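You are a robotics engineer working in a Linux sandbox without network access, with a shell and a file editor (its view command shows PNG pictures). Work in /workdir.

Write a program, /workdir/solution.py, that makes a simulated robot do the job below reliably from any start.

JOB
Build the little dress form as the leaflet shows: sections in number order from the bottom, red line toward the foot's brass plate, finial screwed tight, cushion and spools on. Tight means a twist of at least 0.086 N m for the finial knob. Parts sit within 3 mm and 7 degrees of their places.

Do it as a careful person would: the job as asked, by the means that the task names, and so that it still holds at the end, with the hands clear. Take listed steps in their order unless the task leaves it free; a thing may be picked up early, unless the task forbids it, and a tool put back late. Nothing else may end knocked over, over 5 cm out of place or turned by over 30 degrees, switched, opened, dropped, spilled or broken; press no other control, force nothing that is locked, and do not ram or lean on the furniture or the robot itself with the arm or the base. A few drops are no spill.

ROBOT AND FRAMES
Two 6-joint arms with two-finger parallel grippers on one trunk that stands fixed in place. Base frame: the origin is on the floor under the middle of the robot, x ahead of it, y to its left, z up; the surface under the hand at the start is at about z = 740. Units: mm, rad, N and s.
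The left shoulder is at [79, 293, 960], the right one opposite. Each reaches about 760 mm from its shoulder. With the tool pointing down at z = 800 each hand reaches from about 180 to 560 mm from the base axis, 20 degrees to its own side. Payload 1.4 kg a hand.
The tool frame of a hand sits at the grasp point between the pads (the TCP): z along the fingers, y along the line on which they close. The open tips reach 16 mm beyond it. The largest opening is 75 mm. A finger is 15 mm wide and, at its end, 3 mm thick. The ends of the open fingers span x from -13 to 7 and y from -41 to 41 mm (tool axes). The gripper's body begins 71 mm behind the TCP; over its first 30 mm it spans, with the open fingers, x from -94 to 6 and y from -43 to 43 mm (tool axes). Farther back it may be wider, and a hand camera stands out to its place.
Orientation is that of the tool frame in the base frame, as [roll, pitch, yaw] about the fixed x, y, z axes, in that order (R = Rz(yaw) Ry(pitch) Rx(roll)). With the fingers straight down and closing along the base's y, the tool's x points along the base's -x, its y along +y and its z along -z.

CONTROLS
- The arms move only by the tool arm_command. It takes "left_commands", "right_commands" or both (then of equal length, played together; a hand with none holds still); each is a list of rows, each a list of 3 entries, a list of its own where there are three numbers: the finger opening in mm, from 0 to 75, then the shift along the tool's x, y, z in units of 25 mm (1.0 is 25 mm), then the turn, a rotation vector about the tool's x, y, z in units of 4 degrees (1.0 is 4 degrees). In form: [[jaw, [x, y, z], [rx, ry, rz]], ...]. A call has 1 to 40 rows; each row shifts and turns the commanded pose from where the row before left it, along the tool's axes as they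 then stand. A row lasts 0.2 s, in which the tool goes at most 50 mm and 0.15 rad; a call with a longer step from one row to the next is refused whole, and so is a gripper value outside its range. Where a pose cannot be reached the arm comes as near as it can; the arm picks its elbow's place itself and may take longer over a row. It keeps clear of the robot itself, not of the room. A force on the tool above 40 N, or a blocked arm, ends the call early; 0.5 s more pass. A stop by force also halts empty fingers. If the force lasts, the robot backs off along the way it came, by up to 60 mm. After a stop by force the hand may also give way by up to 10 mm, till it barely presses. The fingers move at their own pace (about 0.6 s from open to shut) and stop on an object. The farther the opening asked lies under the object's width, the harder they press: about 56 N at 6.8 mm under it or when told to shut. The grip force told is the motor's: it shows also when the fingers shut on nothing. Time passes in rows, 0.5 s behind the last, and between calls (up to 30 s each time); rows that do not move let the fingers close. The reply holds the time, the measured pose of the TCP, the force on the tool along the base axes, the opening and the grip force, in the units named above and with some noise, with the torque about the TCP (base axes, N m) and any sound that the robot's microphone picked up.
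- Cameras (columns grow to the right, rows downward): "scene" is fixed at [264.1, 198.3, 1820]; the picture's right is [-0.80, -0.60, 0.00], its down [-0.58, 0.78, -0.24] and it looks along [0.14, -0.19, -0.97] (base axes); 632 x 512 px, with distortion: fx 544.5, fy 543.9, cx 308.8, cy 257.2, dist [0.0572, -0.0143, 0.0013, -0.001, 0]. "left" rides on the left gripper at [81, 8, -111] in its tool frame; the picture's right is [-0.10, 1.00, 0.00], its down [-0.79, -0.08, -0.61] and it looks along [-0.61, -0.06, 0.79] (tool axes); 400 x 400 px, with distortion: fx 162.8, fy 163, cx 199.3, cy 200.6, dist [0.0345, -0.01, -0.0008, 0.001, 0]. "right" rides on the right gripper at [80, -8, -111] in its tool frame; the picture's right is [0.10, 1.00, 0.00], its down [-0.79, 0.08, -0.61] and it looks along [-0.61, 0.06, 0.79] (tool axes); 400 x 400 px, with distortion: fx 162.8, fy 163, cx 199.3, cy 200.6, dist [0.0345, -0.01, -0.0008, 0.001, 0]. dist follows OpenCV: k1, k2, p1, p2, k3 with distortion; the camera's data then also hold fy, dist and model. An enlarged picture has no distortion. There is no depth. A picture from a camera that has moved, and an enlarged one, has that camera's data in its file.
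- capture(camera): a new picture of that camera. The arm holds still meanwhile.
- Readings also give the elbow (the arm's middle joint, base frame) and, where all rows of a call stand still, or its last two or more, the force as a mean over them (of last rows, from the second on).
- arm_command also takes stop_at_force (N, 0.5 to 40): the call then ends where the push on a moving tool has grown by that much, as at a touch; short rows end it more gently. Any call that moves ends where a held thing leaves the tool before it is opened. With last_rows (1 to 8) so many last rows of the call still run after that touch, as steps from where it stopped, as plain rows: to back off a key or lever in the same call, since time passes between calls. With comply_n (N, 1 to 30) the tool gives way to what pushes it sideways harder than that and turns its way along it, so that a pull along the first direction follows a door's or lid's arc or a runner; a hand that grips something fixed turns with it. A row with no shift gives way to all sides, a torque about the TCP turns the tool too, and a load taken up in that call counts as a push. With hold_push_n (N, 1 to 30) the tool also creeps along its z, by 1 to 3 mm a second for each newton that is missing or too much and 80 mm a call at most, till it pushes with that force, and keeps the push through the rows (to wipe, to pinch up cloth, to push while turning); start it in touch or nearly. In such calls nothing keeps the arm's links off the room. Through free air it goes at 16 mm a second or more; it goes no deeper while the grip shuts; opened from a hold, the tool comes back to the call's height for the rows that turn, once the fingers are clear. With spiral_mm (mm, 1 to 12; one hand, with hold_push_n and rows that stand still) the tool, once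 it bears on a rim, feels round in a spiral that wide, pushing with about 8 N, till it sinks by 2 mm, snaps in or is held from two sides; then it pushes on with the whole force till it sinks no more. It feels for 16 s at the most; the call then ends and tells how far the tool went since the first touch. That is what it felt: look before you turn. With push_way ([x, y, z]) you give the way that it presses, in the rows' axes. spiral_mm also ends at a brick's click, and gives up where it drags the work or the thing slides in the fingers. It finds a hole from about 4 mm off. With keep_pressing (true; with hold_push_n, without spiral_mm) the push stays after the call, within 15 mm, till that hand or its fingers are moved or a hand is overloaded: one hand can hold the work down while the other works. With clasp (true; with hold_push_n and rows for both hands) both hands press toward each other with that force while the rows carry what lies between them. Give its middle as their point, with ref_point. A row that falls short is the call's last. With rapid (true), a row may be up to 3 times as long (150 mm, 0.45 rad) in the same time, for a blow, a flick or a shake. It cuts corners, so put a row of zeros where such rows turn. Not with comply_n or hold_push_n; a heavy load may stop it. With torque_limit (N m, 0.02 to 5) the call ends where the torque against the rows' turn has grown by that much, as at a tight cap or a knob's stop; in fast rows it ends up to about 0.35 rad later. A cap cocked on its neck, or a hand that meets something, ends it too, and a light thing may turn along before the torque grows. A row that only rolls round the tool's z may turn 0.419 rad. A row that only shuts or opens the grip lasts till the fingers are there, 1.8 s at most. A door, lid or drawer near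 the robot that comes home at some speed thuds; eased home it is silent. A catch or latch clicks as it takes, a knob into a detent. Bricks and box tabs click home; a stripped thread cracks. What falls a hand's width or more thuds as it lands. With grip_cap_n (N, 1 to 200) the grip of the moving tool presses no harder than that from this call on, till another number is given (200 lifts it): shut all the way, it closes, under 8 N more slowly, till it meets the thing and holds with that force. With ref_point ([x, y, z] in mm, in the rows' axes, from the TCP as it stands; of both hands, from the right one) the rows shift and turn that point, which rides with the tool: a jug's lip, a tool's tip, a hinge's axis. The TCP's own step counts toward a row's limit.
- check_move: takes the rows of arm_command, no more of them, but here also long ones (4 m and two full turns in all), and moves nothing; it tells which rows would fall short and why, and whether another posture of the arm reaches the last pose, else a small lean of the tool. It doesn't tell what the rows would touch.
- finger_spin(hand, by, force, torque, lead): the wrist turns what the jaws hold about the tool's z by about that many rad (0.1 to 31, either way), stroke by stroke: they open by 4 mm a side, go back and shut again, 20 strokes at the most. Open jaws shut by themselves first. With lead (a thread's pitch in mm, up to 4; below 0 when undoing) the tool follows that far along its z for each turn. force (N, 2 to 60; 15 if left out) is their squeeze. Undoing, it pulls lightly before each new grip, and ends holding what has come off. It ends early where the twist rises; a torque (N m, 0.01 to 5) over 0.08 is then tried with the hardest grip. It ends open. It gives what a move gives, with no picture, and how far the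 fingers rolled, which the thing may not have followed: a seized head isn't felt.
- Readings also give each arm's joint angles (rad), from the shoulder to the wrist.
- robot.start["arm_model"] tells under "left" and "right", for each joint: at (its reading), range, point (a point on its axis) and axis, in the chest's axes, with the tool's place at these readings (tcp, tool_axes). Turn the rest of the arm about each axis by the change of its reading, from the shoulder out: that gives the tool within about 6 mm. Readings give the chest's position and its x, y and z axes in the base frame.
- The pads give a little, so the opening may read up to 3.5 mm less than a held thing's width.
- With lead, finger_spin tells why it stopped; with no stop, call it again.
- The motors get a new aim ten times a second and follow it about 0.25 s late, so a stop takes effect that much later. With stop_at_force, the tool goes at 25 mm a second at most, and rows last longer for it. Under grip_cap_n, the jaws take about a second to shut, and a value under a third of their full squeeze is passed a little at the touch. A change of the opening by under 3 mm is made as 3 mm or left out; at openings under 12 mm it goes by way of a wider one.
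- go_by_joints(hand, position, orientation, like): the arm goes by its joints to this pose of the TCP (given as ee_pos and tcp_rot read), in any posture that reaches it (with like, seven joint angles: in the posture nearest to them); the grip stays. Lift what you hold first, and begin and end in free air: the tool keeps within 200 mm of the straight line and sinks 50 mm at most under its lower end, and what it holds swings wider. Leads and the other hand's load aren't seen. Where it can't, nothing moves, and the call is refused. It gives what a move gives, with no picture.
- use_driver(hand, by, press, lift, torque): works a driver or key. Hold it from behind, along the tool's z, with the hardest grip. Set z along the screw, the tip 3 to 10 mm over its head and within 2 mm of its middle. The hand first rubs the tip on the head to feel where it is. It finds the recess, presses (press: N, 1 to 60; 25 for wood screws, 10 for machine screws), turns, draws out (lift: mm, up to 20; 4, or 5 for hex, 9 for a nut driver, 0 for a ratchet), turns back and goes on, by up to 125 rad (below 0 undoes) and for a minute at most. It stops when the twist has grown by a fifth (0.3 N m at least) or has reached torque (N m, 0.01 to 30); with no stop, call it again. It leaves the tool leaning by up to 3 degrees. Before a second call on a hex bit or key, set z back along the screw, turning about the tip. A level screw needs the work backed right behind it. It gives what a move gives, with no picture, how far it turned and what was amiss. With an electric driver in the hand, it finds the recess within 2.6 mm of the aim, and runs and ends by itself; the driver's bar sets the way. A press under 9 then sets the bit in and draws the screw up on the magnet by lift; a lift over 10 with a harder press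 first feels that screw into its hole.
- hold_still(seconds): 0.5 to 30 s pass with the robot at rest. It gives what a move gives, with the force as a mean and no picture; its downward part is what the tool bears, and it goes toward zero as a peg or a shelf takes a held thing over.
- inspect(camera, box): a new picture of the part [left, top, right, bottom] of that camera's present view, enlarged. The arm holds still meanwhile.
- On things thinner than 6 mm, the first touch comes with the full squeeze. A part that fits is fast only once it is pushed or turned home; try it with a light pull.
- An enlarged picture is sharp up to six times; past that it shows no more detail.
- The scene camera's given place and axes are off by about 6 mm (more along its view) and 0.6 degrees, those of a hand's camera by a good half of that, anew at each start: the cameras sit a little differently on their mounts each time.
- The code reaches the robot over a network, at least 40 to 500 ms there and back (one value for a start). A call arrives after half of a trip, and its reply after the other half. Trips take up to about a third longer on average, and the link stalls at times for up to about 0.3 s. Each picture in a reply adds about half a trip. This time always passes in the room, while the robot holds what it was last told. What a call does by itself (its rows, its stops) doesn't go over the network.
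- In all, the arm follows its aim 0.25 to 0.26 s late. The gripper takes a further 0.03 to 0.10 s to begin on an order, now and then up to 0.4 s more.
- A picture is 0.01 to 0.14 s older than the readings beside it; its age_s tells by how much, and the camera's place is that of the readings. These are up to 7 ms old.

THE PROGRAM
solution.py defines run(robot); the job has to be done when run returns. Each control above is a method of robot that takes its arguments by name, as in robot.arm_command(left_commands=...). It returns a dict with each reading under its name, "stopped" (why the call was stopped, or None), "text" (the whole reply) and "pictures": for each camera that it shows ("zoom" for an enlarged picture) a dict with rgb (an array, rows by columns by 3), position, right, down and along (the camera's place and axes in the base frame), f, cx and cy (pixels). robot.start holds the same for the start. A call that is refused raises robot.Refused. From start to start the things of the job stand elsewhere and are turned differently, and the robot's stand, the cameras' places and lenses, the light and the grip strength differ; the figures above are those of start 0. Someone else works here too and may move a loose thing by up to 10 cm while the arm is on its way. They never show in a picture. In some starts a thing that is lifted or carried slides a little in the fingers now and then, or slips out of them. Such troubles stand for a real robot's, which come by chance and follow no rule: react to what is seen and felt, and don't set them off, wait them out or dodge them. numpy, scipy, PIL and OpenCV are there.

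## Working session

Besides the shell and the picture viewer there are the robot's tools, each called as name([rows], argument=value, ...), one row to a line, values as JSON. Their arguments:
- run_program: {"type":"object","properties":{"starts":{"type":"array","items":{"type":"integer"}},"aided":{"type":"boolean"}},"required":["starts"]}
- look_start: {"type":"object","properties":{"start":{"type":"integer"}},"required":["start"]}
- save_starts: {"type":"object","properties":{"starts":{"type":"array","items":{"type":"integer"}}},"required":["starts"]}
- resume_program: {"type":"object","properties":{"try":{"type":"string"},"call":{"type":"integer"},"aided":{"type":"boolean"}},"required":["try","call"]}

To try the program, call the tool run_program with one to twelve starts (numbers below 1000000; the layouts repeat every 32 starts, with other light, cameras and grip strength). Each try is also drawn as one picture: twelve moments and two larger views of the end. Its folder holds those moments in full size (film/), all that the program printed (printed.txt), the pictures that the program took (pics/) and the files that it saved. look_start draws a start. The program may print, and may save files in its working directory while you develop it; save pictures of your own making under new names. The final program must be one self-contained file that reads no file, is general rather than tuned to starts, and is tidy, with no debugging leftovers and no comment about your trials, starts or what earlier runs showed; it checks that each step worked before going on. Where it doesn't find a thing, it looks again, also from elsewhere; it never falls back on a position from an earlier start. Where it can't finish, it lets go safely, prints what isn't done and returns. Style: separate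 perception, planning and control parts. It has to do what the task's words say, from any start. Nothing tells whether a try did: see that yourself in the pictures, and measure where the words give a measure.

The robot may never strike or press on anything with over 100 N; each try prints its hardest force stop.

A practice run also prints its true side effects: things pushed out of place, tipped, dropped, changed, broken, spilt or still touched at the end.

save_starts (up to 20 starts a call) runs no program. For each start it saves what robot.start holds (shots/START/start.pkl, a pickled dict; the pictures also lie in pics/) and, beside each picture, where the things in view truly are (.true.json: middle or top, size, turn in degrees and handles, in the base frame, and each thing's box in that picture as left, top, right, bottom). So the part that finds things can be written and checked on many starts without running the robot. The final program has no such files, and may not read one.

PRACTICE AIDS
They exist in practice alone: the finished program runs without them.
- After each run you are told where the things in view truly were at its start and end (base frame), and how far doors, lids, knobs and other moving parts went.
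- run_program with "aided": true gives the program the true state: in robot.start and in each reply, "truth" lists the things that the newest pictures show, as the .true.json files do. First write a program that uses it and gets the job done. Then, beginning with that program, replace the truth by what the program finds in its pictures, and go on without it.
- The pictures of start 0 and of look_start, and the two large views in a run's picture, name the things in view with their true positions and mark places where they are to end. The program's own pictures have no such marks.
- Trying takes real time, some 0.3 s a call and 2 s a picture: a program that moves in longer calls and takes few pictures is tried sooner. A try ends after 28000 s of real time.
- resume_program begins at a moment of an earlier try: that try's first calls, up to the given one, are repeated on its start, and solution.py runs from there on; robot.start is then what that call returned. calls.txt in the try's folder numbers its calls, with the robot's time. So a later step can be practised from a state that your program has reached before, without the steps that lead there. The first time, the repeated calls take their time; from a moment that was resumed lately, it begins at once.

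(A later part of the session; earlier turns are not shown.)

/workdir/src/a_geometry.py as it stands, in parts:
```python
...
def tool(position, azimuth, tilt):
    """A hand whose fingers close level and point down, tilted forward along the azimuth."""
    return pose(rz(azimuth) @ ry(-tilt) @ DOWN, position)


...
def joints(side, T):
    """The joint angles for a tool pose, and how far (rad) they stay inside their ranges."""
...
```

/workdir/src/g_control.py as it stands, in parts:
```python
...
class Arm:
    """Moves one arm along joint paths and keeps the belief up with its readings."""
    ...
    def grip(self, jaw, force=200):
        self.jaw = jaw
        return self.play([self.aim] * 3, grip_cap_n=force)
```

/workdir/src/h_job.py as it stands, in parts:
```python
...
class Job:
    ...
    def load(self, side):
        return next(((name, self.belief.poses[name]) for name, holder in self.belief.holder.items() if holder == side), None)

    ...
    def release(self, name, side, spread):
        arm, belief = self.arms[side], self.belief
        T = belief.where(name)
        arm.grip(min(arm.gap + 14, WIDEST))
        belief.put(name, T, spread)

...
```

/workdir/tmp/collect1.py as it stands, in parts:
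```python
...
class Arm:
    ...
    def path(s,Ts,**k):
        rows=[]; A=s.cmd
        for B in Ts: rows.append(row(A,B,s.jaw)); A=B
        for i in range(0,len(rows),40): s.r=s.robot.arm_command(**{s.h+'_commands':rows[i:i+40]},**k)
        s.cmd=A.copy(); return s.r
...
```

```bash
cd /workdir; for s in 0 4; do sed -n '/COMPARE/,/CRASH/p' runs/014_start$s/log.txt | cut -c1-150 | head -90; done
```

```text
[c70 p52 t68] COMPARE gauge [3.  1.6 7.2] worst 0.9 mm yaw 0.8 [] 
[c70 p52 t68] ===== foot 
[c70 p52 t68] plan hem board False right 6.73 
[c72 p53 t76] measure hem board q=0.95 n=376 px=0.27 True 3.14  chi=3
[c73 p53 t81] settle [2.5 2.  3.2] [ 1.2 -3.6 -7.3  2.8  1.8 -1.5] 
[c74 p53 t85] settle [-0.4 -1.   0.5] [ 1.4 -4.6 -6.5  4.9  1.6 -1.3] 
[c75 p53 t87] at [ 1.5 -2.7 -1.9] 
[c76 p53 t91] settle [ 1.3 -0.4  0.3] [-0.4 -3.6 -8.6  6.1  2.1  0.9] 
[c77 p53 t92] gripped hem board gap 54.90 width 56.00 force [ 0.2 -0.5  0.6] moved [ 0.6 -0.1  0.3] 
[c79 p54 t94] measure hem board q=0.89 n=336 px=0.20 True 3.96  chi=0
[c79 p54 t94] lifted hem board gap 54.90 force [-0.3  0.4 -1.8] True slid [ 0.9 -0.1  0.2 -0.   0.   0.2] 
[c81 p54 t106] settle [0.5 1.7 0.6] [-1.1 -5.9 -4.8  2.  -0.1 -1.2] 
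[c82 p54 t108] down [-0.9  2.4 -0.7] [ 0.   0.3 -0.4] 
[c85 p55 t112] measure hem board q=0.93 n=365 px=0.25 True 6.91  chi=1
[c85 p55 t112] plan section 3 False right 6.46 
[c87 p56 t119] measure section 3 q=0.90 n=359 px=0.27 True 3.00  chi=0
[c88 p56 t124] settle [-1.9 -1.5 -2. ] [-0.5 -5.4 -1.1  1.1 -0.8 -0.5] 
[c89 p56 t128] settle [ 1.7 -1.2 -0. ] [-1.7 -4.4 -2.8  0.7 -1.1 -0.9] 
[c90 p56 t132] settle [-0.3  1.4 -0.6] [-1.5 -2.  -5.8  2.7 -2.4 -1.6] 
[c91 p56 t134] at [-1.6  0.6  1.1] 
[c92 p56 t138] settle [-0.2 -3.4  0.4] [-3.1 -4.4 -0.8  1.1 -3.1 -0.2] 
[c93 p56 t142] settle [0.6 0.5 0.2] [-3.7 -3.6 -4.1  3.7 -3.3 -1.4] 
[c94 p56 t144] gripped section 3 gap 52.10 width 53.88 force [-0.9  0.9 -0.3] moved [0.3 0.6 0.2] 
[c96 p57 t145] measure section 3 q=0.88 n=338 px=0.21 True 3.86  chi=0
[c96 p57 t145] lifted section 3 gap 52.00 force [-0.1 -0.4 -0.6] True slid [-0.6  0.1 -0.1 -0.2  0.1  0.1] 
[c99 p57 t162] settle [-0.9  0.3 -0.2] [-4.3 -4.4 -0.5  1.2 -0.6 -1.3] 
[c100 p57 t164] down [-0.4  2.2 -0.4] [0.  0.5 2.2] 
[c103 p58 t167] measure section 3 q=0.93 n=374 px=0.25 True 4.35  chi=0
[c103 p58 t167] plan foot True left 1.61 
[c107 p59 t176] measure foot q=0.63 n=220 px=0.49 True 3.87  chi=1
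[c108 p59 t181] settle [ 1.9 -0.6  2.9] [ 0.1 -5.6 -1.4 -1.7  0.6  1. ] 
[c109 p59 t185] settle [-0.1  0.2 -0.1] [ 0.1 -4.7 -3.5  1.1  0.  -0.1] 
[c110 p59 t186] at [ 1.9 -0.4 -1.6] 
[c111 p59 t191] settle [-3.   2.2 -4.3] [ 0.8 -3.1  3.2  0.1  0.9  0.9] 
[c112 p59 t195] settle [ 1.6 -0.6  0.7] [ 1.2 -1.  -2.8  2.   1.   0.7] 
[c113 p59 t199] settle [ 0.4 -2.   0.1] [ 0.2  0.6 -5.6  1.6  0.2  0.3] 
[c114 p59 t201] gripped foot gap 19.90 width 20.00 force [-2.5  1.3  0.5] moved [ 1.4 -1.6  1.4] 
[c116 p60 t202] measure foot q=0.54 n=180 px=0.48 True 6.56  chi=2
[c116 p60 t202] lifted foot gap 19.90 force [ 0.9 -1.4 -8.1] True slid [-0.2  1.5  1.   0.3 -0.1  0.7] 
[c118 p60 t211] settle [  0.7 -10.7   6.8] [ -7.   -5.3 -12.3  -6.2   6.   10.7] 
[c119 p60 t215] settle [-0.3 -9.7  6. ] [-12.5 -12.5 -14.8 -14.5  14.7  10.9] 
[c120 p60 t217] down [-0.2 -9.2 -3.8] [0.4 5.8 3. ] 
[c123 p61 t220] measure foot q=0.69 n=246 px=0.49 True 5.50  chi=2
[c123 p61 t220] ===== layout 
[c123 p61 t220] plan neck True left 4.26 
[c123 p61 t220] plan section 5 True right 2.79 
[c123 p61 t220] plan section 3 True right 3.27 
[c123 p61 t220] plan section 2 True None inf 
[c123 p61 t220] plan section 2 False left 6.49 
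[c125 p62 t231] measure section 2 q=0.90 n=359 px=0.27 True 3.08  chi=1
[c126 p62 t237] settle [-6.8 10.4 -6.8] [-3.9 -6.5 -7.9 -5.5  4.9  1.3] 
[c127 p62 t241] settle [-2.7  2.8 -2. ] [-2.  -6.  -3.4 -4.4  1.7 -0.4] 
[c128 p62 t246] settle [-3.2  1.  -2.8] [-1.6 -2.2 -3.1  0.4  0.3 -1.4] 
[c129 p62 t247] at [-0.8 -0.2 -1.2] 
[c130 p62 t249] gripped section 2 gap 6.60 width 7.73 force [0.3 0.  1.7] moved [-0.  -0.6  0.5] 
[c132 p63 t250] measure section 2 q=0.94 n=336 px=0.26 True 3.99  chi=1
[c132 p63 t250] lifted section 2 gap 6.60 force [-0.2  0.  -2.1] True slid [ 0.1  0.1  1.7  0.1  0.  -0.5] 
[c134 p63 t262] settle [ 2.6 -1.   2.6] [-1.1 -3.9 -4.  -3.7 -0.5 -1.3] 
[c135 p63 t266] settle [-0.8 -0.5 -0.9] [-1.5 -3.3 -3.7 -2.9 -1.  -0.7] 
[c136 p63 t267] down [-1.8  0.3 -1.9] [ 0.4  0.7 -0.1] 
[c139 p64 t271] measure section 2 q=0.97 n=387 px=0.26 True 4.41  chi=2
[c139 p64 t271] plan section 2 True left 2.93 
[c139 p64 t271] plan blue spool True right 1.83 
[c139 p64 t271] plan section 6 True left 2.96 
[c139 p64 t271] plan pole True left 1.34 
[c139 p64 t271] plan hem board True right 2.25 
[c139 p64 t271] plan shoulder True None inf 
[c139 p64 t271] plan shoulder False right 4.63 
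[c143 p65 t282] measure shoulder q=0.93 n=348 px=0.27 True 2.94  chi=1
[c144 p65 t288] settle [0.6 0.4 1.3] [-2.5 -3.9 -4.1  4.2  1.7 -0.9] 
[c145 p65 t289] at [ 0.2  1.1 -1.2] 
[c146 p65 t293] settle [-0.2  1.3 -0.1] [-1.6 -5.2 -0.1 -1.  -0.7 -1. ] 
[c147 p65 t295] gripped shoulder gap 4.80 width 5.80 force [0.8 0.3 0.2] moved [-0.1  0.8 -0.2] 
[c149 p66 t296] measure shoulder q=0.97 n=295 px=0.26 True 3.99  chi=0
[c149 p66 t296] lifted shoulder gap 4.80 force [-0.6 -0.9 -0.9] True slid [-0.  -0.4  0.1  0.1  0.4  0. ] 
[c151 p66 t306] settle [-1.6  4.6 -2.1] [ 0.4 -4.   2.7 -4.2 -0.  -1. ] 
[c152 p66 t311] settle [-0.  -0.5 -0.3] [ 1.1 -2.9  1.4 -3.3  0.3 -0.5] 
[c153 p66 t313] down [ 1.  -1.2  0.3] [0.8 0.1 1.8] 
[c156 p67 t316] measure shoulder q=0.93 n=350 px=0.27 True 3.97  chi=1
[c156 p67 t316] plan shoulder True right 3.93 
[c156 p67 t316] plan section 1 True None inf 
[c156 p67 t316] plan section 1 False right 4.75 
[c158 p68 t320] measure section 1 q=0.96 n=385 px=0.29 True 3.06  chi=1
[c159 p68 t325] settle [-0.4  1.  -1.2] [ 0.7 -1.8  1.3 -3.6  0.9 -1.2] 
[c160 p68 t327] at [ 0.4 -0.3  0.9] 
[c161 p68 t328] gripped section 1 gap 57.00 width 57.88 force [0.1 0.5 3.7] moved [ 0.5 -0.3  1.8] 
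[c163 p69 t330] measure section 1 q=0.97 n=376 px=0.22 True 4.00  chi=0
[c163 p69 t330] lifted section 1 gap 57.00 force [-0.8  0.4 -1.8] True slid [-0.2 -0.   0.8 -0.2  0.2  0.2] 
[c165 p69 t339] settle [ 2.  -4.7  2. ] [-2.  -2.  -2.8 -1.1  1.2  0.5] 
[c166 p69 t344] settle [-1.4  2.7 -0.2] [-1.6 -3.8  1.3 -2.5 -0.4 -0.4] 
[c71 p53 t56] COMPARE gauge [-0.9  1.4 -0.4] worst 1.0 mm yaw 0.5 [] 
[c71 p53 t56] ===== foot 
[c71 p53 t56] plan hem board False left 3.94 
[c73 p54 t64] measure hem board q=0.95 n=376 px=0.26 True 3.25  chi=2
[c74 p54 t69] settle [ 0.2  1.7 -0. ] [-0.5 -4.3  1.8  1.3 -1.7  1. ] 
[c75 p54 t70] at [ 1.4 -0.9 -0.2] 
[c76 p54 t74] settle [ 0.5 -0.6  0.8] [ 0.1 -5.3  3.3 -1.5 -0.6  0.1] 
[c77 p54 t76] gripped hem board gap 54.70 width 56.00 force [ 1.4 -0.8 -0.2] moved [-1.  -0.9  0.6] 
[c79 p55 t77] measure hem board q=0.87 n=330 px=0.20 True 3.96  chi=1
[c79 p55 t77] lifted hem board gap 54.70 force [ 0.2  0.2 -2.4] True slid [ 0.9 -0.1  0.5 -0.5 -0.1 -0.1] 
[c81 p55 t88] settle [2.1 0.4 0.9] [ 0.6 -4.6  0.4 -1.9 -1.4  0.9] 
[c82 p55 t89] down [-0.7 -1.2 -0.9] [ 0.6 -0.6  4.2] 
[c85 p56 t93] measure hem board q=0.96 n=380 px=0.24 True 7.07  chi=2
[c85 p56 t93] plan section 2 False left 7.72 
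[c87 p57 t98] measure section 2 q=0.77 n=276 px=0.28 True 3.10  chi=1
[c88 p57 t103] settle [-0.3 -0.8  0.2] [-1.4 -3.3 -1.5 -1.2 -1.  -2.3] 
[c89 p57 t105] at [ 0.  -0.1 -0.9] 
[c90 p57 t106] gripped section 2 gap 6.70 width 7.73 force [-1.2  1.6  2. ] moved [ 0.5 -0.2  0.1] 
[c92 p58 t107] measure section 2 q=0.86 n=258 px=0.27 True 3.99  chi=1
[c92 p58 t107] lifted section 2 gap 6.70 force [ 0.4 -0.6 -1.5] True slid [ 0.  -0.3  1.3 -0.1 -0.3  0.2] 
[c95 p58 t122] settle [ 2.  -1.   2.1] [-0.8 -3.8 -4.1 -1.8  0.3 -1.3] 
[c96 p58 t126] settle [-0.8 -0.1 -0.5] [-1.4 -3.1 -5.   0.5 -2.8 -1.9] 
[c97 p58 t127] down [-0.3 -2.2 -0.7] [ 2.2 -0.2  1.2] 
[c100 p59 t130] measure section 2 q=0.97 n=388 px=0.27 True 4.58  chi=1
[c100 p59 t130] plan section 5 False right 6.43 
[c104 p60 t139] measure section 5 q=0.97 n=385 px=0.23 True 3.08  chi=2
[c105 p60 t144] settle [2.2 0.4 1.1] [-0.6 -4.5 -0.8 -0.9  1.7 -0.5] 
[c106 p60 t148] settle [-1.2  0.8 -0.7] [ 0.7 -3.1 -1.4 -1.   2.3  0.1] 
[c107 p60 t149] at [-0.1  0.6  0.5] 
[c108 p60 t151] gripped section 5 gap 45.50 width 46.29 force [-0.6 -0.5  4.3] moved [-0.1  0.9  0.5] 
[c110 p61 t152] measure section 5 q=0.88 n=341 px=0.19 True 3.52  chi=0
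[c110 p61 t152] lifted section 5 gap 45.50 force [-0.2 -0.6 -1.1] True slid [ 0.1  0.1 -0.4 -0.3  0.  -0.1] 
[c113 p61 t169] settle [ 2.2 -0.8  0.9] [ 0.  -2.  -5.3 -0.8  2.2  2.6] 
[c114 p61 t170] down [-1.5  1.2  0.3] [ 0.2  0.4 -0.4] 
[c117 p62 t174] measure section 5 q=0.94 n=371 px=0.22 True 5.51  chi=1
[c117 p62 t174] CRASH Traceback (most recent call last):
```

```bash
cd /workdir; sed -n '/===== blue spool/,/CRASH/p' runs/014_start0/log.txt | grep -v -E "settle|measure|hover|plan| at " | cut -c1-150 | sed 's/ p[0-9]* t[0-9]*\]/]/'; grep -E "MISSING|neck" runs/014_start4/log.txt | cut -c1-200
```

```text
[c186] ===== blue spool 
[c192] gripped blue spool gap 27.80 width 28.85 force [-0.3  0.2  2.5] moved [-0.1  0.6  0.1] 
[c194] lifted blue spool gap 27.80 force [-0.6 -0.1 -0.1] True slid [ 0.3  0.2  0.4 -0.  -0.  -0. ] 
[c198] align [True, True] [ 0.4  1.1 -1.1] [ 0.   0.2 -0. ] 
[c200] align [True, True] [0.6 1.2 2.4] [ 0.1 -0.2 -0. ] 
[c202] align [True, True] [-0.8 -0.7 -0.7] [-0.   0.1  0. ] 
[c204] align [True, True] [-1.  -0.1  2.6] [-0.1 -0.   0. ] 
[c206] align [True, True] [-0.3  0.4 -1.2] [ 0.1 -0.1 -0. ] 
[c207] down 32.40 [  0.9   0.7 -31.9] force [ 0.  -0.5  0.8] 
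[c208] down 16.20 [  1.1  -1.4 -17.7] force [-0.6  0.2  0.5] 
[c209] down -1.50 [ 0.6  0.5 -0. ] force [-0.7  0.   0.2] 
[c210] down -1.50 [ 0.2 -0.8 -0.2] force [-0.9 -1.7  2.2] 
[c211] seated [ 0.3 -0.4  0.2 -0.1 -0.2 -0.7] 
[c214] left [True, True] [ 0.2 -0.4  0.2  0.1 -0.2 -0.7] 
[c214] ===== cushion 
[c226] gripped cushion gap 56.40 width 57.80 force [-0.6 -0.2 -0.4] moved [ 0.9  0.2 -0.2] 
[c228] lifted cushion gap 56.40 force [ 1.9 -0.2 -1.5] True slid [ 0.8  0.2  0.3 -0.1  0.1  0. ] 
[c232] align [True, True] [-0.6 -0.1  1. ] [ 0.2 -0.  -0.1] 
[c233] down 18.00 [ -1.1   0.8 -20.5] force [0.3 1.1 0.7] 
[c234] down 9.00 [ -1.3   0.8 -10.5] force [0.5 0.1 0.3] 
[c235] down -1.50 [-1.4  0.3  0.7] force [-0.1  0.4  2.5] 
[c236] down -1.50 [-1.   1.6 -0.5] force [-0.8  1.9  0.2] 
[c237] seated [ 0.9  0.7 -0.3  0.1 -0.2  0.3] 
[c240] left [True, True] [ 0.6  0.4 -0.5 -0.   0.2  0.3] 
[c240] ===== yellow spool 
[c250] gripped yellow spool gap 27.80 width 28.85 force [ 0.4  0.  -0.4] moved [-0.6  2.7 -0.8] 
[c252] lifted yellow spool gap 27.80 force [ 4.   0.  -0.9] True slid [-0.2  0.1 -0.8 -0.1 -0.  -0. ] 
[c256] align [True, True] [0.6 1.4 1.4] [ 0.  0. -0.] 
[c258] align [True, True] [ 0.5 -0.9 -0.6] [ 0.1  0.3 -0. ] 
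[c260] align [True, True] [ 0.8 -0.8 -0.3] [ 0.1  0.2 -0.1] 
[c262] align [True, True] [-1.7  0.3 -1. ] [-0.1  0.1  0. ] 
[c264] align [True, True] [ 0.8 -0.2  1.1] [ 0.   0.1 -0. ] 
[c266] align [True, True] [ 0.2  0.1 -0.7] [-0.1  0.1  0. ] 
[c267] down 32.40 [ -0.5  -0.7 -32.7] force [-2.2 -0.9  4.1] 
[c268] down 16.20 [ -0.3  -0.2 -31.7] force [-4.4 -4.4 15.1] 
[c269] down -1.50 [ -7.8  -9.6 -22.3] force [-4.8 -4.2 18. ] 
[c270] down -1.50 [ -9.   -8.3 -21.8] force [-5.6 -2.9 16.1] 
[c271] seated [12.7 -0.3 22.8  0.1 -2.8 -1.6] 
[c274] left [np.False_, True] [12.6 -0.4 22.8  0.1 -2.8 -1.6] 
[c274] ===== pole 
[c285] gripped pole gap 10.90 width 11.40 force [ 0.3  0.  -0.2] moved [-0.2 -0.1 -0.2] 
[c287] lifted pole gap 10.90 force [ 0.7 -0.6 -1.4] True slid [ 0.2 -0.6  0.2 -0.6 -0.1 -1.4] 
[c291] align [True, True] [ 0.6 -0.8  0.6] [-0.2  0.1 -0.2] 
[c293] align [True, True] [-1.8  0.2 -0.1] [ 0.1 -0.1 -0.2] 
[c295] align [True, True] [ 0.  -1.3  1.9] [ 0.1 -0.2  0.2] 
[c297] align [True, True] [-0.5 -0.8 -1.3] [ 0.3  0.1 -0.1] 
[c299] align [True, True] [-0.1 -0.4 -1. ] [ 0.3  0.  -0.1] 
[c300] down 16.00 [  0.2  -0.8 -16.3] force [-0.6  0.1  1.3] 
[c301] down 8.00 [ 0.9  0.  -8.8] force [0.  0.1 0.8] 
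[c302] down -1.50 [0.9 0.7 0.6] force [-0.3 -0.6  3.1] 
[c303] down -1.50 [0.  0.1 0.3] force [ 0.2 -0.2  1. ] 
[c304] seated [ 0.3 -0.3 -0.3 -0.1  0.1 -0. ] 
[c307] left [True, True] [ 0.4  0.2 -0.3  0.1 -0.6  1.2] 
[c307] ===== hem board 
[c314] gripped hem board gap 54.80 width 56.00 force [-0.5 -0.2  0.2] moved [-1.2 -0.8 -1. ] 
[c316] lifted hem board gap 54.80 force [ 0.8  0.2 -1. ] True slid [-1.6 -0.   0.6 -0.3  0.4 -0.4] 
[c321] align [True, True] [2.6 0.8 2.7] [ 0.2 -0.  -0.1] 
[c323] align [True, True] [-0.1 -0.1 -1.3] [-0.1 -0.   0. ] 
[c324] down 10.70 [  0.3  -2.2 -11.2] force [-1.2 -0.5  0.4] 
[c325] down 5.35 [ -0.6  -1.1 -10.4] force [-0.5  1.1  4.7] 
[c326] down -1.50 [-1.  -0.4 -0.8] force [-0.4 -0.1  1.9] 
[c327] down -1.50 [ 0.  -1.4 -0.6] force [ 0.6 -1.   1.3] 
[c328] seated [-0.4  0.2 -0.2 -0.   0.1 -0.2] 
[c331] left [True, True] [-0.3 -0.  -0.6 -0.4  0.1 -0.3] 
[c331] ===== section 1 
[c339] gripped section 1 gap 57.00 width 57.88 force [ 1.1  0.4 -0.1] moved [-0.7 -0.3 -0.9] 
[c341] lifted section 1 gap 57.00 force [ 1.   0.  -0.9] True slid [ 0.7 -0.2 -1.2 -0.1  0.1 -0.1] 
[c345] align [True, True] [-0.9  0.3 -2.9] [-0.1  0.1 -0.2] 
[c347] align [True, True] [1.6 1.  2.8] [-0.  -0.4  0.1] 
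[c349] align [True, True] [-0.2 -1.4 -0.3] [-0.1  0.2  0. ] 
[c351] align [True, True] [-1.7 -0.3 -1.3] [-0.   0.  -0.1] 
[c353] align [True, True] [ 0.9  1.1 -0.2] [-0.   0.1  0. ] 
[c355] align [True, True] [-1.3 -0.3  1.2] [-0.1  0.1 -0.1] 
[c356] down 6.00 [ 0.4 -0.7 -7.4] force [ 1.   0.1 -0.1] 
[c357] down 3.00 [ 0.3 -0.1 -4.5] force [1.3 1.4 0.6] 
[c358] down -1.50 [ 0.1 -0.1 -0.1] force [-0.6 -0.5  0.4] 
[c359] down -1.50 [ 0.  -0.3 -0.1] force [0.3 1.  0.7] 
[c360] seated [-0.   0.1 -0.   0.2 -0.1 -0. ] 
[c363] left [True, True] [ 0.   0.3 -0.1  0.2 -0.1  0.1] 
[c363] ===== section 2 
[c370] gripped section 2 gap 56.20 width 57.67 force [-2.1  0.5  1.7] moved [-0.4  0.3 -0.1] 
[c372] lifted section 2 gap 56.20 force [ 0.5  0.4 -1.3] True slid [-0.   0.2  0.9 -0.2 -0.1  0.2] 
[c376] align [True, True] [ 1.8 -1.8  3.4] [-0.2 -0.5  0. ] 
[c378] align [True, True] [-0.   0.8  1.2] [ 0.2  0.2 -0.2] 
[c380] align [True, True] [ 1.  -0.7  0.4] [-0.1 -0.2 -0.1] 
[c382] align [True, True] [ 1.   0.7 -0.1] [-0.1 -0.2  0.1] 
[c384] align [True, True] [-0.1  0.1  1. ] [ 0.1 -0.  -0.2] 
[c385] down 6.00 [-0.9  0.4 -8.8] force [ 0.3  1.3 -0.2] 
[c386] down 3.00 [ 0.8  1.1 -5.3] force [0.3 0.1 0.1] 
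[c387] down -1.50 [-0.4  0.   0.2] force [ 0.7 -0.5  0.6] 
[c388] down -1.50 [0.4 0.1 0.3] force [-1.1  0.2 -0.6] 
[c389] seated [ 0.2  0.  -0.2  0.2 -0.  -0.1] 
[c392] left [True, True] [ 0.1  0.  -0.3 -0.3  0.1  0. ] 
[c392] ===== section 3 
[c399] gripped section 3 gap 52.10 width 53.88 force [ 0.6 -0.7  1.2] moved [-1.  -0.2 -0.4] 
[c401] lifted section 3 gap 52.10 force [ 0.6  0.7 -0.7] True slid [-0.7  0.1  1.  -0.2  0.1 -0. ] 
[c406] align [True, True] [ 1.1 -3.3 -1.4] [-0.  -0.1 -0.1] 
[c408] align [True, True] [-0.6  1.9 -0.8] [ 0.1 -0.  -0.1] 
[c410] align [True, True] [-1.5  1.   0.6] [-0.3 -0.1 -0.3] 
[c412] align [True, True] [-0.2  1.1  1. ] [-0.2 -0.1 -0.1] 
[c414] align [True, True] [-0.8 -0.3  1.4] [-0.1 -0.  -0.2] 
[c416] align [True, True] [1.2 1.2 1.8] [ 0.1 -0.2  0.1] 
[c417] down 6.00 [ 0.1 -1.1 -7.4] force [-0.1 -0.8  1. ] 
[c418] down 3.00 [-1.2  0.  -6.2] force [2.1 1.4 1.2] 
[c419] down -1.50 [-0.6 -1.7 -5.9] force [ 1.1 -1.3  6. ] 
[c420] down -1.50 [-1.4 -1.6 -6. ] force [ 1.1 -0.1  5.2] 
[c421] seated [-1.   0.8  5.2  0.2  0.3 -0.1] 
[c424] left [True, np.False_] [-0.  -0.2 -0.1  0.1 -0.1 -0.1] 
[c424] ===== section 4 
[c434] gripped section 4 gap 45.80 width 46.62 force [ 0.8  0.2 -0.1] moved [0.5 1.  2.6] 
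[c436] lifted section 4 gap 45.80 force [ 0.8 -0.9 -0.7] True slid [-0.8  0.1 -0.2 -0.1  0.2 -0.2] 
[c440] align [True, True] [ 0.9 -0.8 -2.3] [ 0.2  0.1 -0.2] 
[c442] align [True, True] [0.5 0.4 0.9] [-0.1 -0.2 -0.2] 
[c443] down 6.00 [-0.6  1.5 -6.6] force [ 0.7 -1.3  0. ] 
[c444] down 3.00 [-0.2  1.  -5.6] force [ 1.7 -1.   1.1] 
[c445] down -1.50 [-0.2  0.6 -0.4] force [ 1.1 -0.8  2.3] 
[c446] down -1.50 [ 1.4  2.2 -0.4] force [ 1.7 -0.9  2.8] 
[c447] seated [ 0.9 -0.3 -0.3  0.2 -0.1 -0.1] 
[c450] left [True, True] [ 0.7 -0.1 -0.4 -0.3 -0.  -0. ] 
[c450] ===== section 5 
[c460] gripped section 5 gap 45.60 width 46.29 force [ 0.   0.2 -0.3] moved [0.3 0.4 0.7] 
[c462] lifted section 5 gap 45.60 force [-1.6 -0.1 -1.6] True slid [-0.7  0.2  0.2  0.2  0.1  0. ] 
[c466] align [True, True] [ 1.5 -2.  -0. ] [-0.1  0.1 -0.1] 
[c468] align [True, True] [0.5 0.8 0.8] [ 0.1 -0.1  0. ] 
[c470] align [True, True] [-0.6  1.6 -0.6] [-0.2 -0.1 -0.1] 
[c472] align [True, True] [ 0.5 -0.3  2.4] [ 0.1 -0.2  0.1] 
[c473] down 6.00 [ 0.2  0.1 -6. ] force [-0.3 -0.6  0.9] 
[c474] down 3.00 [ 0.1 -0.5 -3.9] force [2.  1.3 0. ] 
[c475] down -1.50 [ 0.4 -0.3 -0.2] force [0.4 0.5 0.7] 
[c476] down -1.50 [ 0.9 -1.1  0.4] force [ 0.3 -0.8  2. ] 
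[c477] seated [-0.6 -0.2 -0.4  0.1  0.1  0. ] 
[c480] left [True, True] [-0.4 -0.2 -0.5 -0.1 -0.3 -0.2] 
[c480] ===== section 6 
[c487] gripped section 6 gap 56.60 width 55.86 force [-0.6 -0.6  1.9] moved [0.4 0.2 0.7] 
[c489] lifted section 6 gap 56.50 force [-1.6  0.6  0. ] True slid [-0.   0.7  0.9  0.3 -0.2  0.1] 
[c493] align [True, True] [1.6 0.7 0.2] [ 0.  -0.1 -0.4] 
[c495] align [True, True] [0.7 0.6 1.4] [-0.1 -0.2 -0.1] 
[c497] align [True, True] [-1.7 -0.1  0.3] [ 0.   0.1 -0.2] 
[c499] align [True, True] [-0.  -0.7  2.3] [-0.1 -0.1 -0. ] 
[c501] align [True, True] [-0.3 -0.3 -2.9] [ 0.3  0.1 -0.1] 
[c502] down 6.00 [ 0.2  0.4 -5.1] force [ 1.  -1.4  0.2] 
[c503] down 3.00 [ 0.3  0.7 -3.4] force [ 0.1 -0.6 -0.5] 
[c504] down -1.50 [-0.6  0.3  0. ] force [ 2.  -1.1  1.2] 
[c505] down -1.50 [-0.3  0.9 -0. ] force [ 1.  -0.9  2.8] 
[c506] seated [ 0.6  0.  -0.7  0.1  0.  -0. ] 
[c509] left [True, np.False_] [ 0.5 -0.6 -0.3  0.  -0.1  0.1] 
[c509] ===== section 7 
[c517] gripped section 7 gap 53.00 width 56.50 force [-1.4  0.4  0. ] moved [-4.6 -0.  -7.8] 
[c519] lifted section 7 gap 53.00 force [ 1.1 -0.4 -0.9] True slid [-1.1  0.2 -2.8  8.  -0.1 -0.9] 
[c524] align [True, True] [ 0.7 -0.3 -3.4] [-0.3  0.1  0.4] 
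[c526] align [True, True] [2.  1.  1.8] [ 0.2 -0.3  0. ] 
[c528] align [True, True] [-0.4 -0.7  0.4] [-0.2  0.2 -0.2] 
[c530] align [True, True] [-0.   0.4 -1.3] [-0.2  0.1  0.3] 
[c531] down 6.00 [ 0.  -1.6 -7.9] force [3.1 1.8 1.9] 
[c532] down 3.00 [-0.2 -0.5 -4.8] force [1.1 0.6 1.5] 
[c533] down -1.50 [ 0.9 -2.  -0.9] force [3.3 2.2 1.4] 
[c534] down -1.50 [ 0.1 -0.7  0.2] force [-0.1  0.3 -0.1] 
[c535] seated [-0.2  0.3  0.6  0.1  0.3 -0.2] 
[c538] left [True, True] [-0.5  0.3  0.3 -0.   0.3 -0.1] 
[c538] ===== shoulder 
[c543] gripped shoulder gap 46.40 width 47.76 force [-0.2 -0.3  4.1] moved [-0.3  0.3 -0.3] 
[c545] lifted shoulder gap 45.60 force [-0.8 -0.1 -0.5] True slid [ 1.3 -0.1 -1.5  6.6 -0.6 -0.5] 
[c545] CRASH Traceback (most recent call last):
[c71 p53 t56] MISSING neck [631.0, -250.0, 749.0] 
KeyError: 'neck'
```

View /workdir/runs/014_start0/film.png

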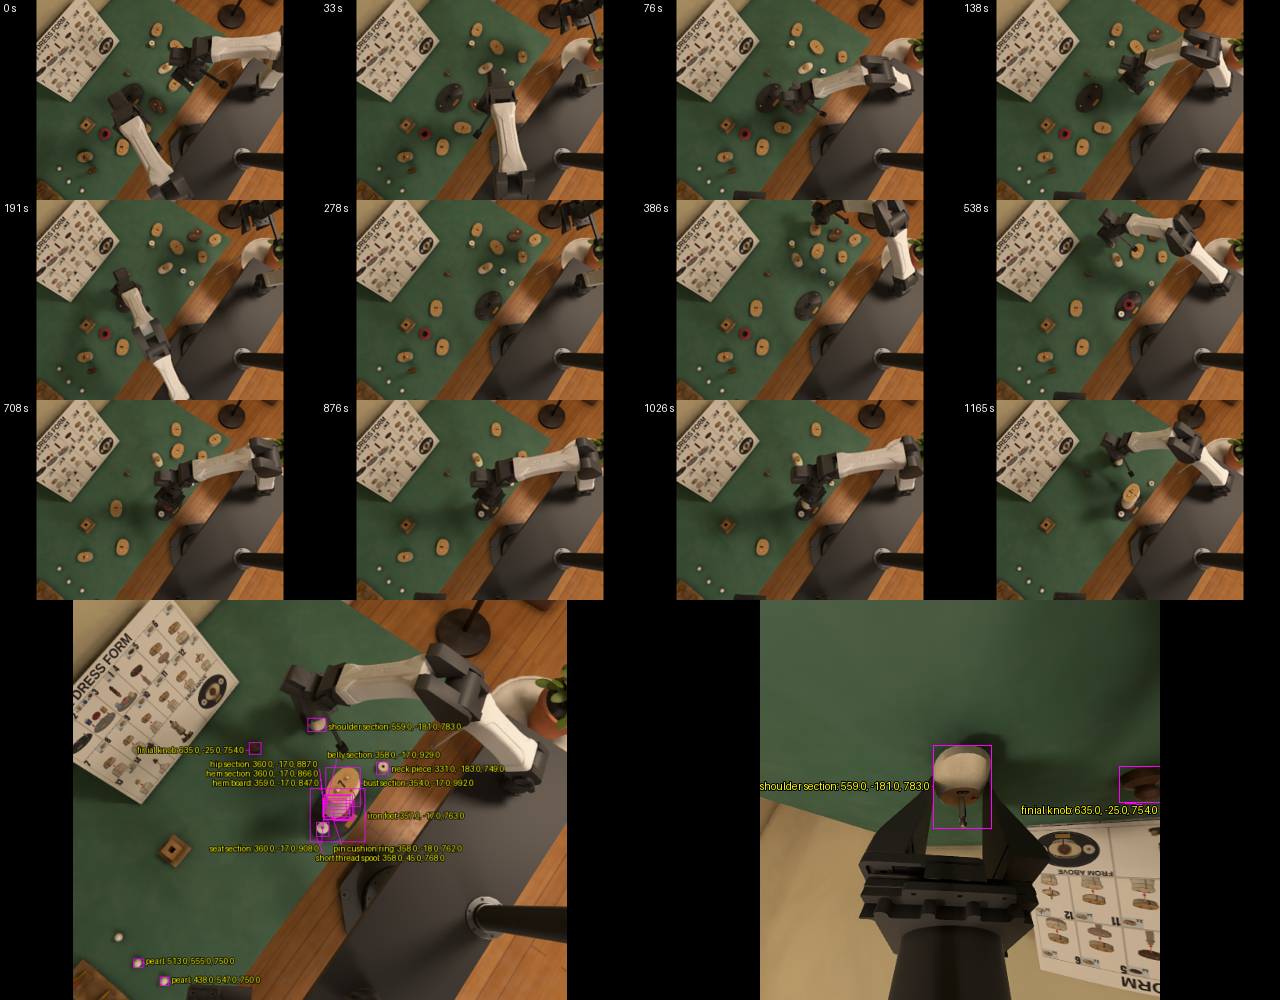

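```bash
cd /workdir
python3 - <<'E'
import sys,numpy as np
sys.path.insert(0,'src')
from a_geometry import *
for x,y in ((345,0),(310,0),(345,-80),(345,-150),(345,-220),(380,-300)):
    b=math.atan2(y+300,x-60); print((x,y),'d %.0f bearing %.2f'%(math.hypot(y+300,x-60),b))
    for z in (1040,1060,1085):
        row=[]
        for t in (0.2,0.3,0.4,0.5,0.6,0.7,0.8,0.9):
            az=[a for a in np.arange(-2.5,2.5,0.05) if joints('right',tool((x,y,z),b+a,t))[1]>0.08 and joints('right',tool((x,y,z+8),b+a,t))[1]>0.0]
            row.append('%.1f:%s'%(t,'%.2f..%.2f'%(min(az),max(az)) if az else '-'))
        print('  ',z,'  '.join(row))
import pickle
L=pickle.load(open('runs/014_start0/log.pkl','rb'))
print([t for t in L[-1][2]['truth']][:2])
E
```

```text
(345, 0) d 414 bearing 0.81
   1040 0.2:-  0.3:-0.45..0.45  0.4:-0.90..0.90  0.5:-1.05..1.05  0.6:-1.10..1.10  0.7:-1.15..1.15  0.8:-1.20..1.20  0.9:-1.20..1.20
   1060 0.2:-  0.3:-  0.4:-0.65..0.65  0.5:-0.90..0.90  0.6:-1.00..1.00  0.7:-1.10..1.10  0.8:-1.15..1.15  0.9:-1.15..1.15
   1085 0.2:-  0.3:-  0.4:-  0.5:-0.65..0.65  0.6:-0.85..0.85  0.7:-0.95..0.95  0.8:-1.05..1.05  0.9:-1.10..1.10
(310, 0) d 391 bearing 0.88
   1040 0.2:-  0.3:-0.75..0.75  0.4:-1.00..1.00  0.5:-1.10..1.10  0.6:-1.15..1.15  0.7:-1.20..1.20  0.8:-1.20..1.20  0.9:-1.25..1.25
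   1060 0.2:-  0.3:-0.10..0.10  0.4:-0.75..0.75  0.5:-0.95..0.95  0.6:-1.05..1.05  0.7:-1.10..1.10  0.8:-1.15..1.15  0.9:-1.20..1.20
   1085 0.2:-  0.3:-  0.4:-0.35..0.35  0.5:-0.75..0.75  0.6:-0.90..0.90  0.7:-1.00..1.00  0.8:-1.05..1.05  0.9:-1.10..1.10
(345, -80) d 360 bearing 0.66
   1040 0.2:-0.30..0.30  0.3:-0.95..0.95  0.4:-1.10..1.10  0.5:-1.15..1.15  0.6:-1.20..1.20  0.7:-1.25..1.25  0.8:-1.25..1.25  0.9:-1.25..1.25
   1060 0.2:-  0.3:-0.55..0.55  0.4:-0.90..0.90  0.5:-1.05..1.05  0.6:-1.10..1.10  0.7:-1.15..1.15  0.8:-1.15..1.15  0.9:-1.20..1.20
   1085 0.2:-  0.3:-  0.4:-0.55..0.55  0.5:-0.85..0.85  0.6:-0.95..0.95  0.7:-1.05..1.05  0.8:-1.10..1.10  0.9:-1.10..1.10
(345, -150) d 322 bearing 0.48
   1040 0.2:-0.80..0.80  0.3:-1.05..1.05  0.4:-1.15..1.15  0.5:-1.20..1.20  0.6:-1.25..1.25  0.7:-1.25..1.25  0.8:-1.25..1.25  0.9:-1.20..1.20
   1060 0.2:-  0.3:-0.75..0.75  0.4:-0.95..0.95  0.5:-1.05..1.05  0.6:-1.10..1.10  0.7:-1.15..1.15  0.8:-1.15..1.15  0.9:-1.15..1.15
   1085 0.2:-  0.3:-  0.4:-0.65..0.65  0.5:-0.85..0.85  0.6:-1.00..1.00  0.7:-1.05..1.05  0.8:-1.05..1.05  0.9:-1.10..1.10
(345, -220) d 296 bearing 0.27
   1040 0.2:-0.90..0.90  0.3:-1.10..1.10  0.4:-1.20..1.20  0.5:-1.20..1.20  0.6:-1.25..1.25  0.7:-1.25..1.25  0.8:-1.20..1.20  0.9:-1.20..1.20
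   1060 0.2:-  0.3:-0.80..0.80  0.4:-1.00..1.00  0.5:-1.05..1.05  0.6:-1.10..1.10  0.7:-1.15..1.15  0.8:-1.15..1.15  0.9:-1.15..1.15
   1085 0.2:-  0.3:-  0.4:-0.70..0.70  0.5:-0.90..0.90  0.6:-0.95..0.95  0.7:-1.00..1.00  0.8:-1.05..1.05  0.9:-1.05..1.05
(380, -300) d 320 bearing 0.00
   1040 0.2:-0.80..0.80  0.3:-1.05..1.05  0.4:-1.15..1.15  0.5:-1.20..1.20  0.6:-1.25..1.25  0.7:-1.25..1.25  0.8:-1.25..1.25  0.9:-1.20..1.20
   1060 0.2:-  0.3:-0.75..0.75  0.4:-0.95..0.95  0.5:-1.05..1.05  0.6:-1.10..1.10  0.7:-1.15..1.15  0.8:-1.15..1.15  0.9:-1.15..1.15
   1085 0.2:-  0.3:-  0.4:-0.70..0.70  0.5:-0.85..0.85  0.6:-1.00..1.00  0.7:-1.05..1.05  0.8:-1.05..1.05  0.9:-1.10..1.10
[{'name': 'iron foot', 'centre': [357.0, -17.0, 763.0], 'size': [174.0, 116.0, 46.0], 'yaw': -90.0, 'tilt': 0, 'foot_top_z': [740.0, 786.0]}, {'name': 'pin cushion ring', 'centre': [358.0, -18.0, 762.0], 'size': [58.0, 58.0, 20.0], 'yaw': -167.0, 'tilt': 0, 'foot_top_z': [752.0, 772.0]}]
```

```bash
cd /workdir; grep identify runs/014_start4/log.txt | cut -c1-170; cat > tmp/showstr.py <<'E'
import sys,pickle,glob,cv2,numpy as np
sys.path.insert(0,'tmp')
from sh import sheet
run=sys.argv[1]; pat=sys.argv[2]; a,b=int(sys.argv[3]),int(sys.argv[4])
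fs=[f for f in sorted(glob.glob(run+'/pics/*.png')) if any(p in f for p in pat.split(',')) and a<=int(f.split('/')[-1].split('_')[0])<=b]
ims=[]
for f in fs:
    im=cv2.imread(f); im=cv2.resize(im,(400,400)); cv2.putText(im,f.split('/')[-1][:-4],(4,18),0,0.6,(0,255,255),2); ims.append(im)
cols=int(sys.argv[5]) if len(sys.argv)>5 else 4
while len(ims)%cols: ims.append(np.zeros_like(ims[0]))
cv2.imwrite('tmp/o.png',np.vstack([np.hstack(ims[i:i+cols]) for i in range(0,len(ims),cols)]))
print(len(fs))
E
ls runs/014_start4/pics | grep -v json | tr '\n' ' ' | cut -c1-1200; cat tmp/sh.py
```

```text
[c6 p3 t5] identify [317.5 262.5 750. ] 30.460478 section 6 1.13 r1.00 | section 3 0.31 r0.83 | section 3 0.30 r0.83 | section 1 0.23 r0.98 
[c7 p4 t5] identify [417.5 250.  750. ] 24.338772 section 4 1.08 r1.00 | section 4 0.44 r1.00 | section 5 0.30 r0.90 | section 3 0.24 r0.86 
[c8 p5 t5] identify [262.5 115.  750. ] 35.188354 section 2 0.92 r0.98 | hem board 0.55 r0.78 | section 1 0.35 r1.00 | section 2 0.33 r0.98 
[c9 p6 t5] identify [272.5 175.  750. ] 12.121203 pole 0.59 r1.00 | pole 0.55 r1.00 | pole 0.51 r1.00 
[c10 p7 t5] identify [482.5 110.  750. ] 24.016249 shoulder 1.13 r1.00 | shoulder 0.50 r1.00 | section 4 0.25 r0.75 | section 4 0.24 r0.75 
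[c11 p8 t5] identify [410. 455. 750.] 6.5199184 [] 
[c12 p9 t5] identify [352.5 557.5 750. ] 37.03174 section 7 0.17 r0.93 | section 6 0.16 r0.93 | section 2 0.16 r0.89 | section 2 0.16 r0.89 
[c13 p10 t5] identify [427.5 557.5 750. ] 38.799995 section 6 0.17 r0.78 | section 7 0.15 r0.73 | section 2 0.15 r0.91 | section 2 0.12 r0.91 
[c14 p11 t5] identify [480. 555. 750.] 38.14204 section 6 0.13 r0.74 | hem board 0.11 r1.00 | section 6 0.09 r0.74 | section 7 0.08 r0.75 
[c15 p12 t5] identify [480.  -47.5 750. ] 55.14558 foot 0.82 r1.00 | foot 0.53 r1.00 
[c16 p13 t5] identify [560. 645. 750.] 7.674155 pole 0.17 r1.00 | pole 0.12 r1.00 | pole 0.10 r1.00 
[c17 p14 t5] identify [ 697.5 -112.5  750. ] 39.925327 foot 0.13 r1.00 | foot 0.10 r1.00 
[c21 p17 t11] identify [440.  557.5 750. ] 35.364277 section 2 0.11 r0.94 | section 2 0.11 r0.94 | section 1 0.10 r0.99 | section 6 0.10 r0.90 
[c22 p18 t11] identify [270. 175. 750.] 11.341936 pole 0.86 r1.00 | pole 0.82 r1.00 | pole 0.58 r1.00 
[c25 p20 t13] identify [512.5 210.  750. ] 28.445116 section 7 0.11 r0.79 | section 6 0.10 r1.00 | section 1 0.10 r0.84 | section 5 0.09 r0.88 
[c26 p21 t13] identify [600.  112.5 750. ] 28.054832 cushion 0.65 r1.00 
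[c29 p23 t17] identify [515. 205. 750.] 29.2011 section 1 0.15 r0.86 | section 5 0.13 r0.94 | section 1 0.12 r0.86 | section 6 0.12 r1.00 
[c30 p24 t17] identify [480.  437.5 750. ] 7.481478 [] 
[c31 p25 t17] identify [405. 455. 750.] 6.8881474 pole 0.08 r1.00 | pole 0.06 r1.00 | pole 0.06 r1.00 
[c32 p26 t17] identify [410.  547.5 750. ] 42.079903 hem board 0.28 r1.00 | hem board 0.23 r1.00 
[c35 p28 t20] identify [ 625. -255.  750.] 13.119022 foot 0.10 r1.00 | foot 0.05 r1.00 
[c36 p29 t20] identify [ 720. -255.  750.] 49.19076 foot 0.14 r1.00 | foot 0.11 r1.00 
[c39 p31 t24] identify [355. -95. 750.] 30.276213 hem board 1.03 r1.00 | hem board 0.59 r1.00 
[c40 p32 t24] identify [ 322.5 -235.   750. ] 12.214203 finial 0.91 r1.00 
[c43 p34 t26] identify [252.5 -62.5 750. ] 26.774658 section 5 1.03 r1.00 | section 3 0.58 r0.93 | section 3 0.36 r0.93 | section 5 0.26 r1.00 
[c44 p35 t26] identify [ 332.5 -322.5  750. ] 38.80894 section 3 1.08 r1.00 | section 3 0.57 r1.00 | section 7 0.49 r0.95 | section 6 0.45 r0.95 
[c49 p38 t33] identify [ 322.5 -455.   750. ] 30.520325 section 1 1.03 r1.00 | section 3 0.34 r0.74 | section 2 0.30 r0.93 | section 6 0.29 r0.89 
[c50 p39 t33] identify [ 450. -265.  750.] 32.193935 section 7 1.11 r0.98 | section 2 0.62 r1.00 | section 7 0.52 r0.98 | section 1 0.26 r0.97 
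[c51 p40 t33] identify [ 445. -375.  750.] 14.617927 blue spool 0.90 r1.00 | yellow spool 0.55 r0.74 
[c52 p41 t33] identify [ 627.5 -250.   750. ] 14.360722 foot 0.16 r1.00 | foot 0.13 r1.00 
[c53 p42 t33] identify [720.  80. 750.] 46.267044 section 3 0.15 r0.86 | shoulder 0.14 r0.96 | section 7 0.13 r0.86 | section 2 0.12 r0.86 
[c57 p45 t38] identify [ 575. -435.  750.] 16.055292 yellow spool 0.87 r1.00 
[c58 p46 t38] identify [ 632.5 -247.5  750. ] 14.618355 foot 0.14 r1.00 | foot 0.13 r1.00 
[c65 p50 t46] identify [520.  207.5 750. ] 32.049057 section 5 0.15 r0.75 | section 5 0.13 r0.75 | section 6 0.12 r0.84 | section 6 0.10 r0.84 
[c70 p53 t51] identify [520.  207.5 750. ] 33.131805 hem board 0.15 r1.00 | hem board 0.13 r1.00 
000_left.png 000_right.png 000_scene.png 004_zoom.png 005_left.png 007_zoom.png 008_zoom.png 009_zoom.png 010_zoom.png 011_zoom.png 012_zoom.png 013_zoom.png 014_zoom.png 015_zoom.png 016_zoom.png 017_zoom.png 018_zoom.png 021_zoom.png 022_left.png 023_zoom.png 024_zoom.png 026_left.png 027_zoom.png 028_zoom.png 031_left.png 032_zoom.png 033_zoom.png 034_zoom.png 035_zoom.png 037_left.png 038_zoom.png 039_zoom.png 042_left.png 043_zoom.png 044_zoom.png 046_left.png 047_zoom.png 048_zoom.png 052_zoom.png 053_right.png 054_zoom.png 055_zoom.png 056_zoom.png 057_zoom.png 058_zoom.png 061_zoom.png 062_right.png 063_zoom.png 064_zoom.png 066_right.png 069_right.png 071_right.png 072_zoom.png 075_right.png 077_right.png 078_zoom.png 083_zoom.png 091_zoom.png 099_zoom.png 102_zoom.png 108_zoom.png 118_zoom.png 123_zoom.png 131_zoom.png 140_zoom.png 
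import sys; sys.path.insert(0,'/workdir/src')
import pickle,cv2,numpy as np
def sheet(ims,cols,out,w=400):
    ims=[cv2.resize(i,(w,int(w*i.shape[0]/i.shape[1])),interpolation=cv2.INTER_AREA if i.shape[1]>w else cv2.INTER_CUBIC) for i in ims]
    h=max(i.shape[0] for i in ims); ims=[np.pad(i,((0,h-i.shape[0]),(0,0),(0,0))) for i in ims]
    while len(ims)%cols: ims.append(ims[0]*0)
    cv2.imwrite(out,np.vstack([np.hstack(ims[i:i+cols]) for i in range(0,len(ims),cols)]))
def bright(rgb,g=0.7): return (255*(rgb[:,:,::-1]/255.)**g).astype(np.uint8)
```

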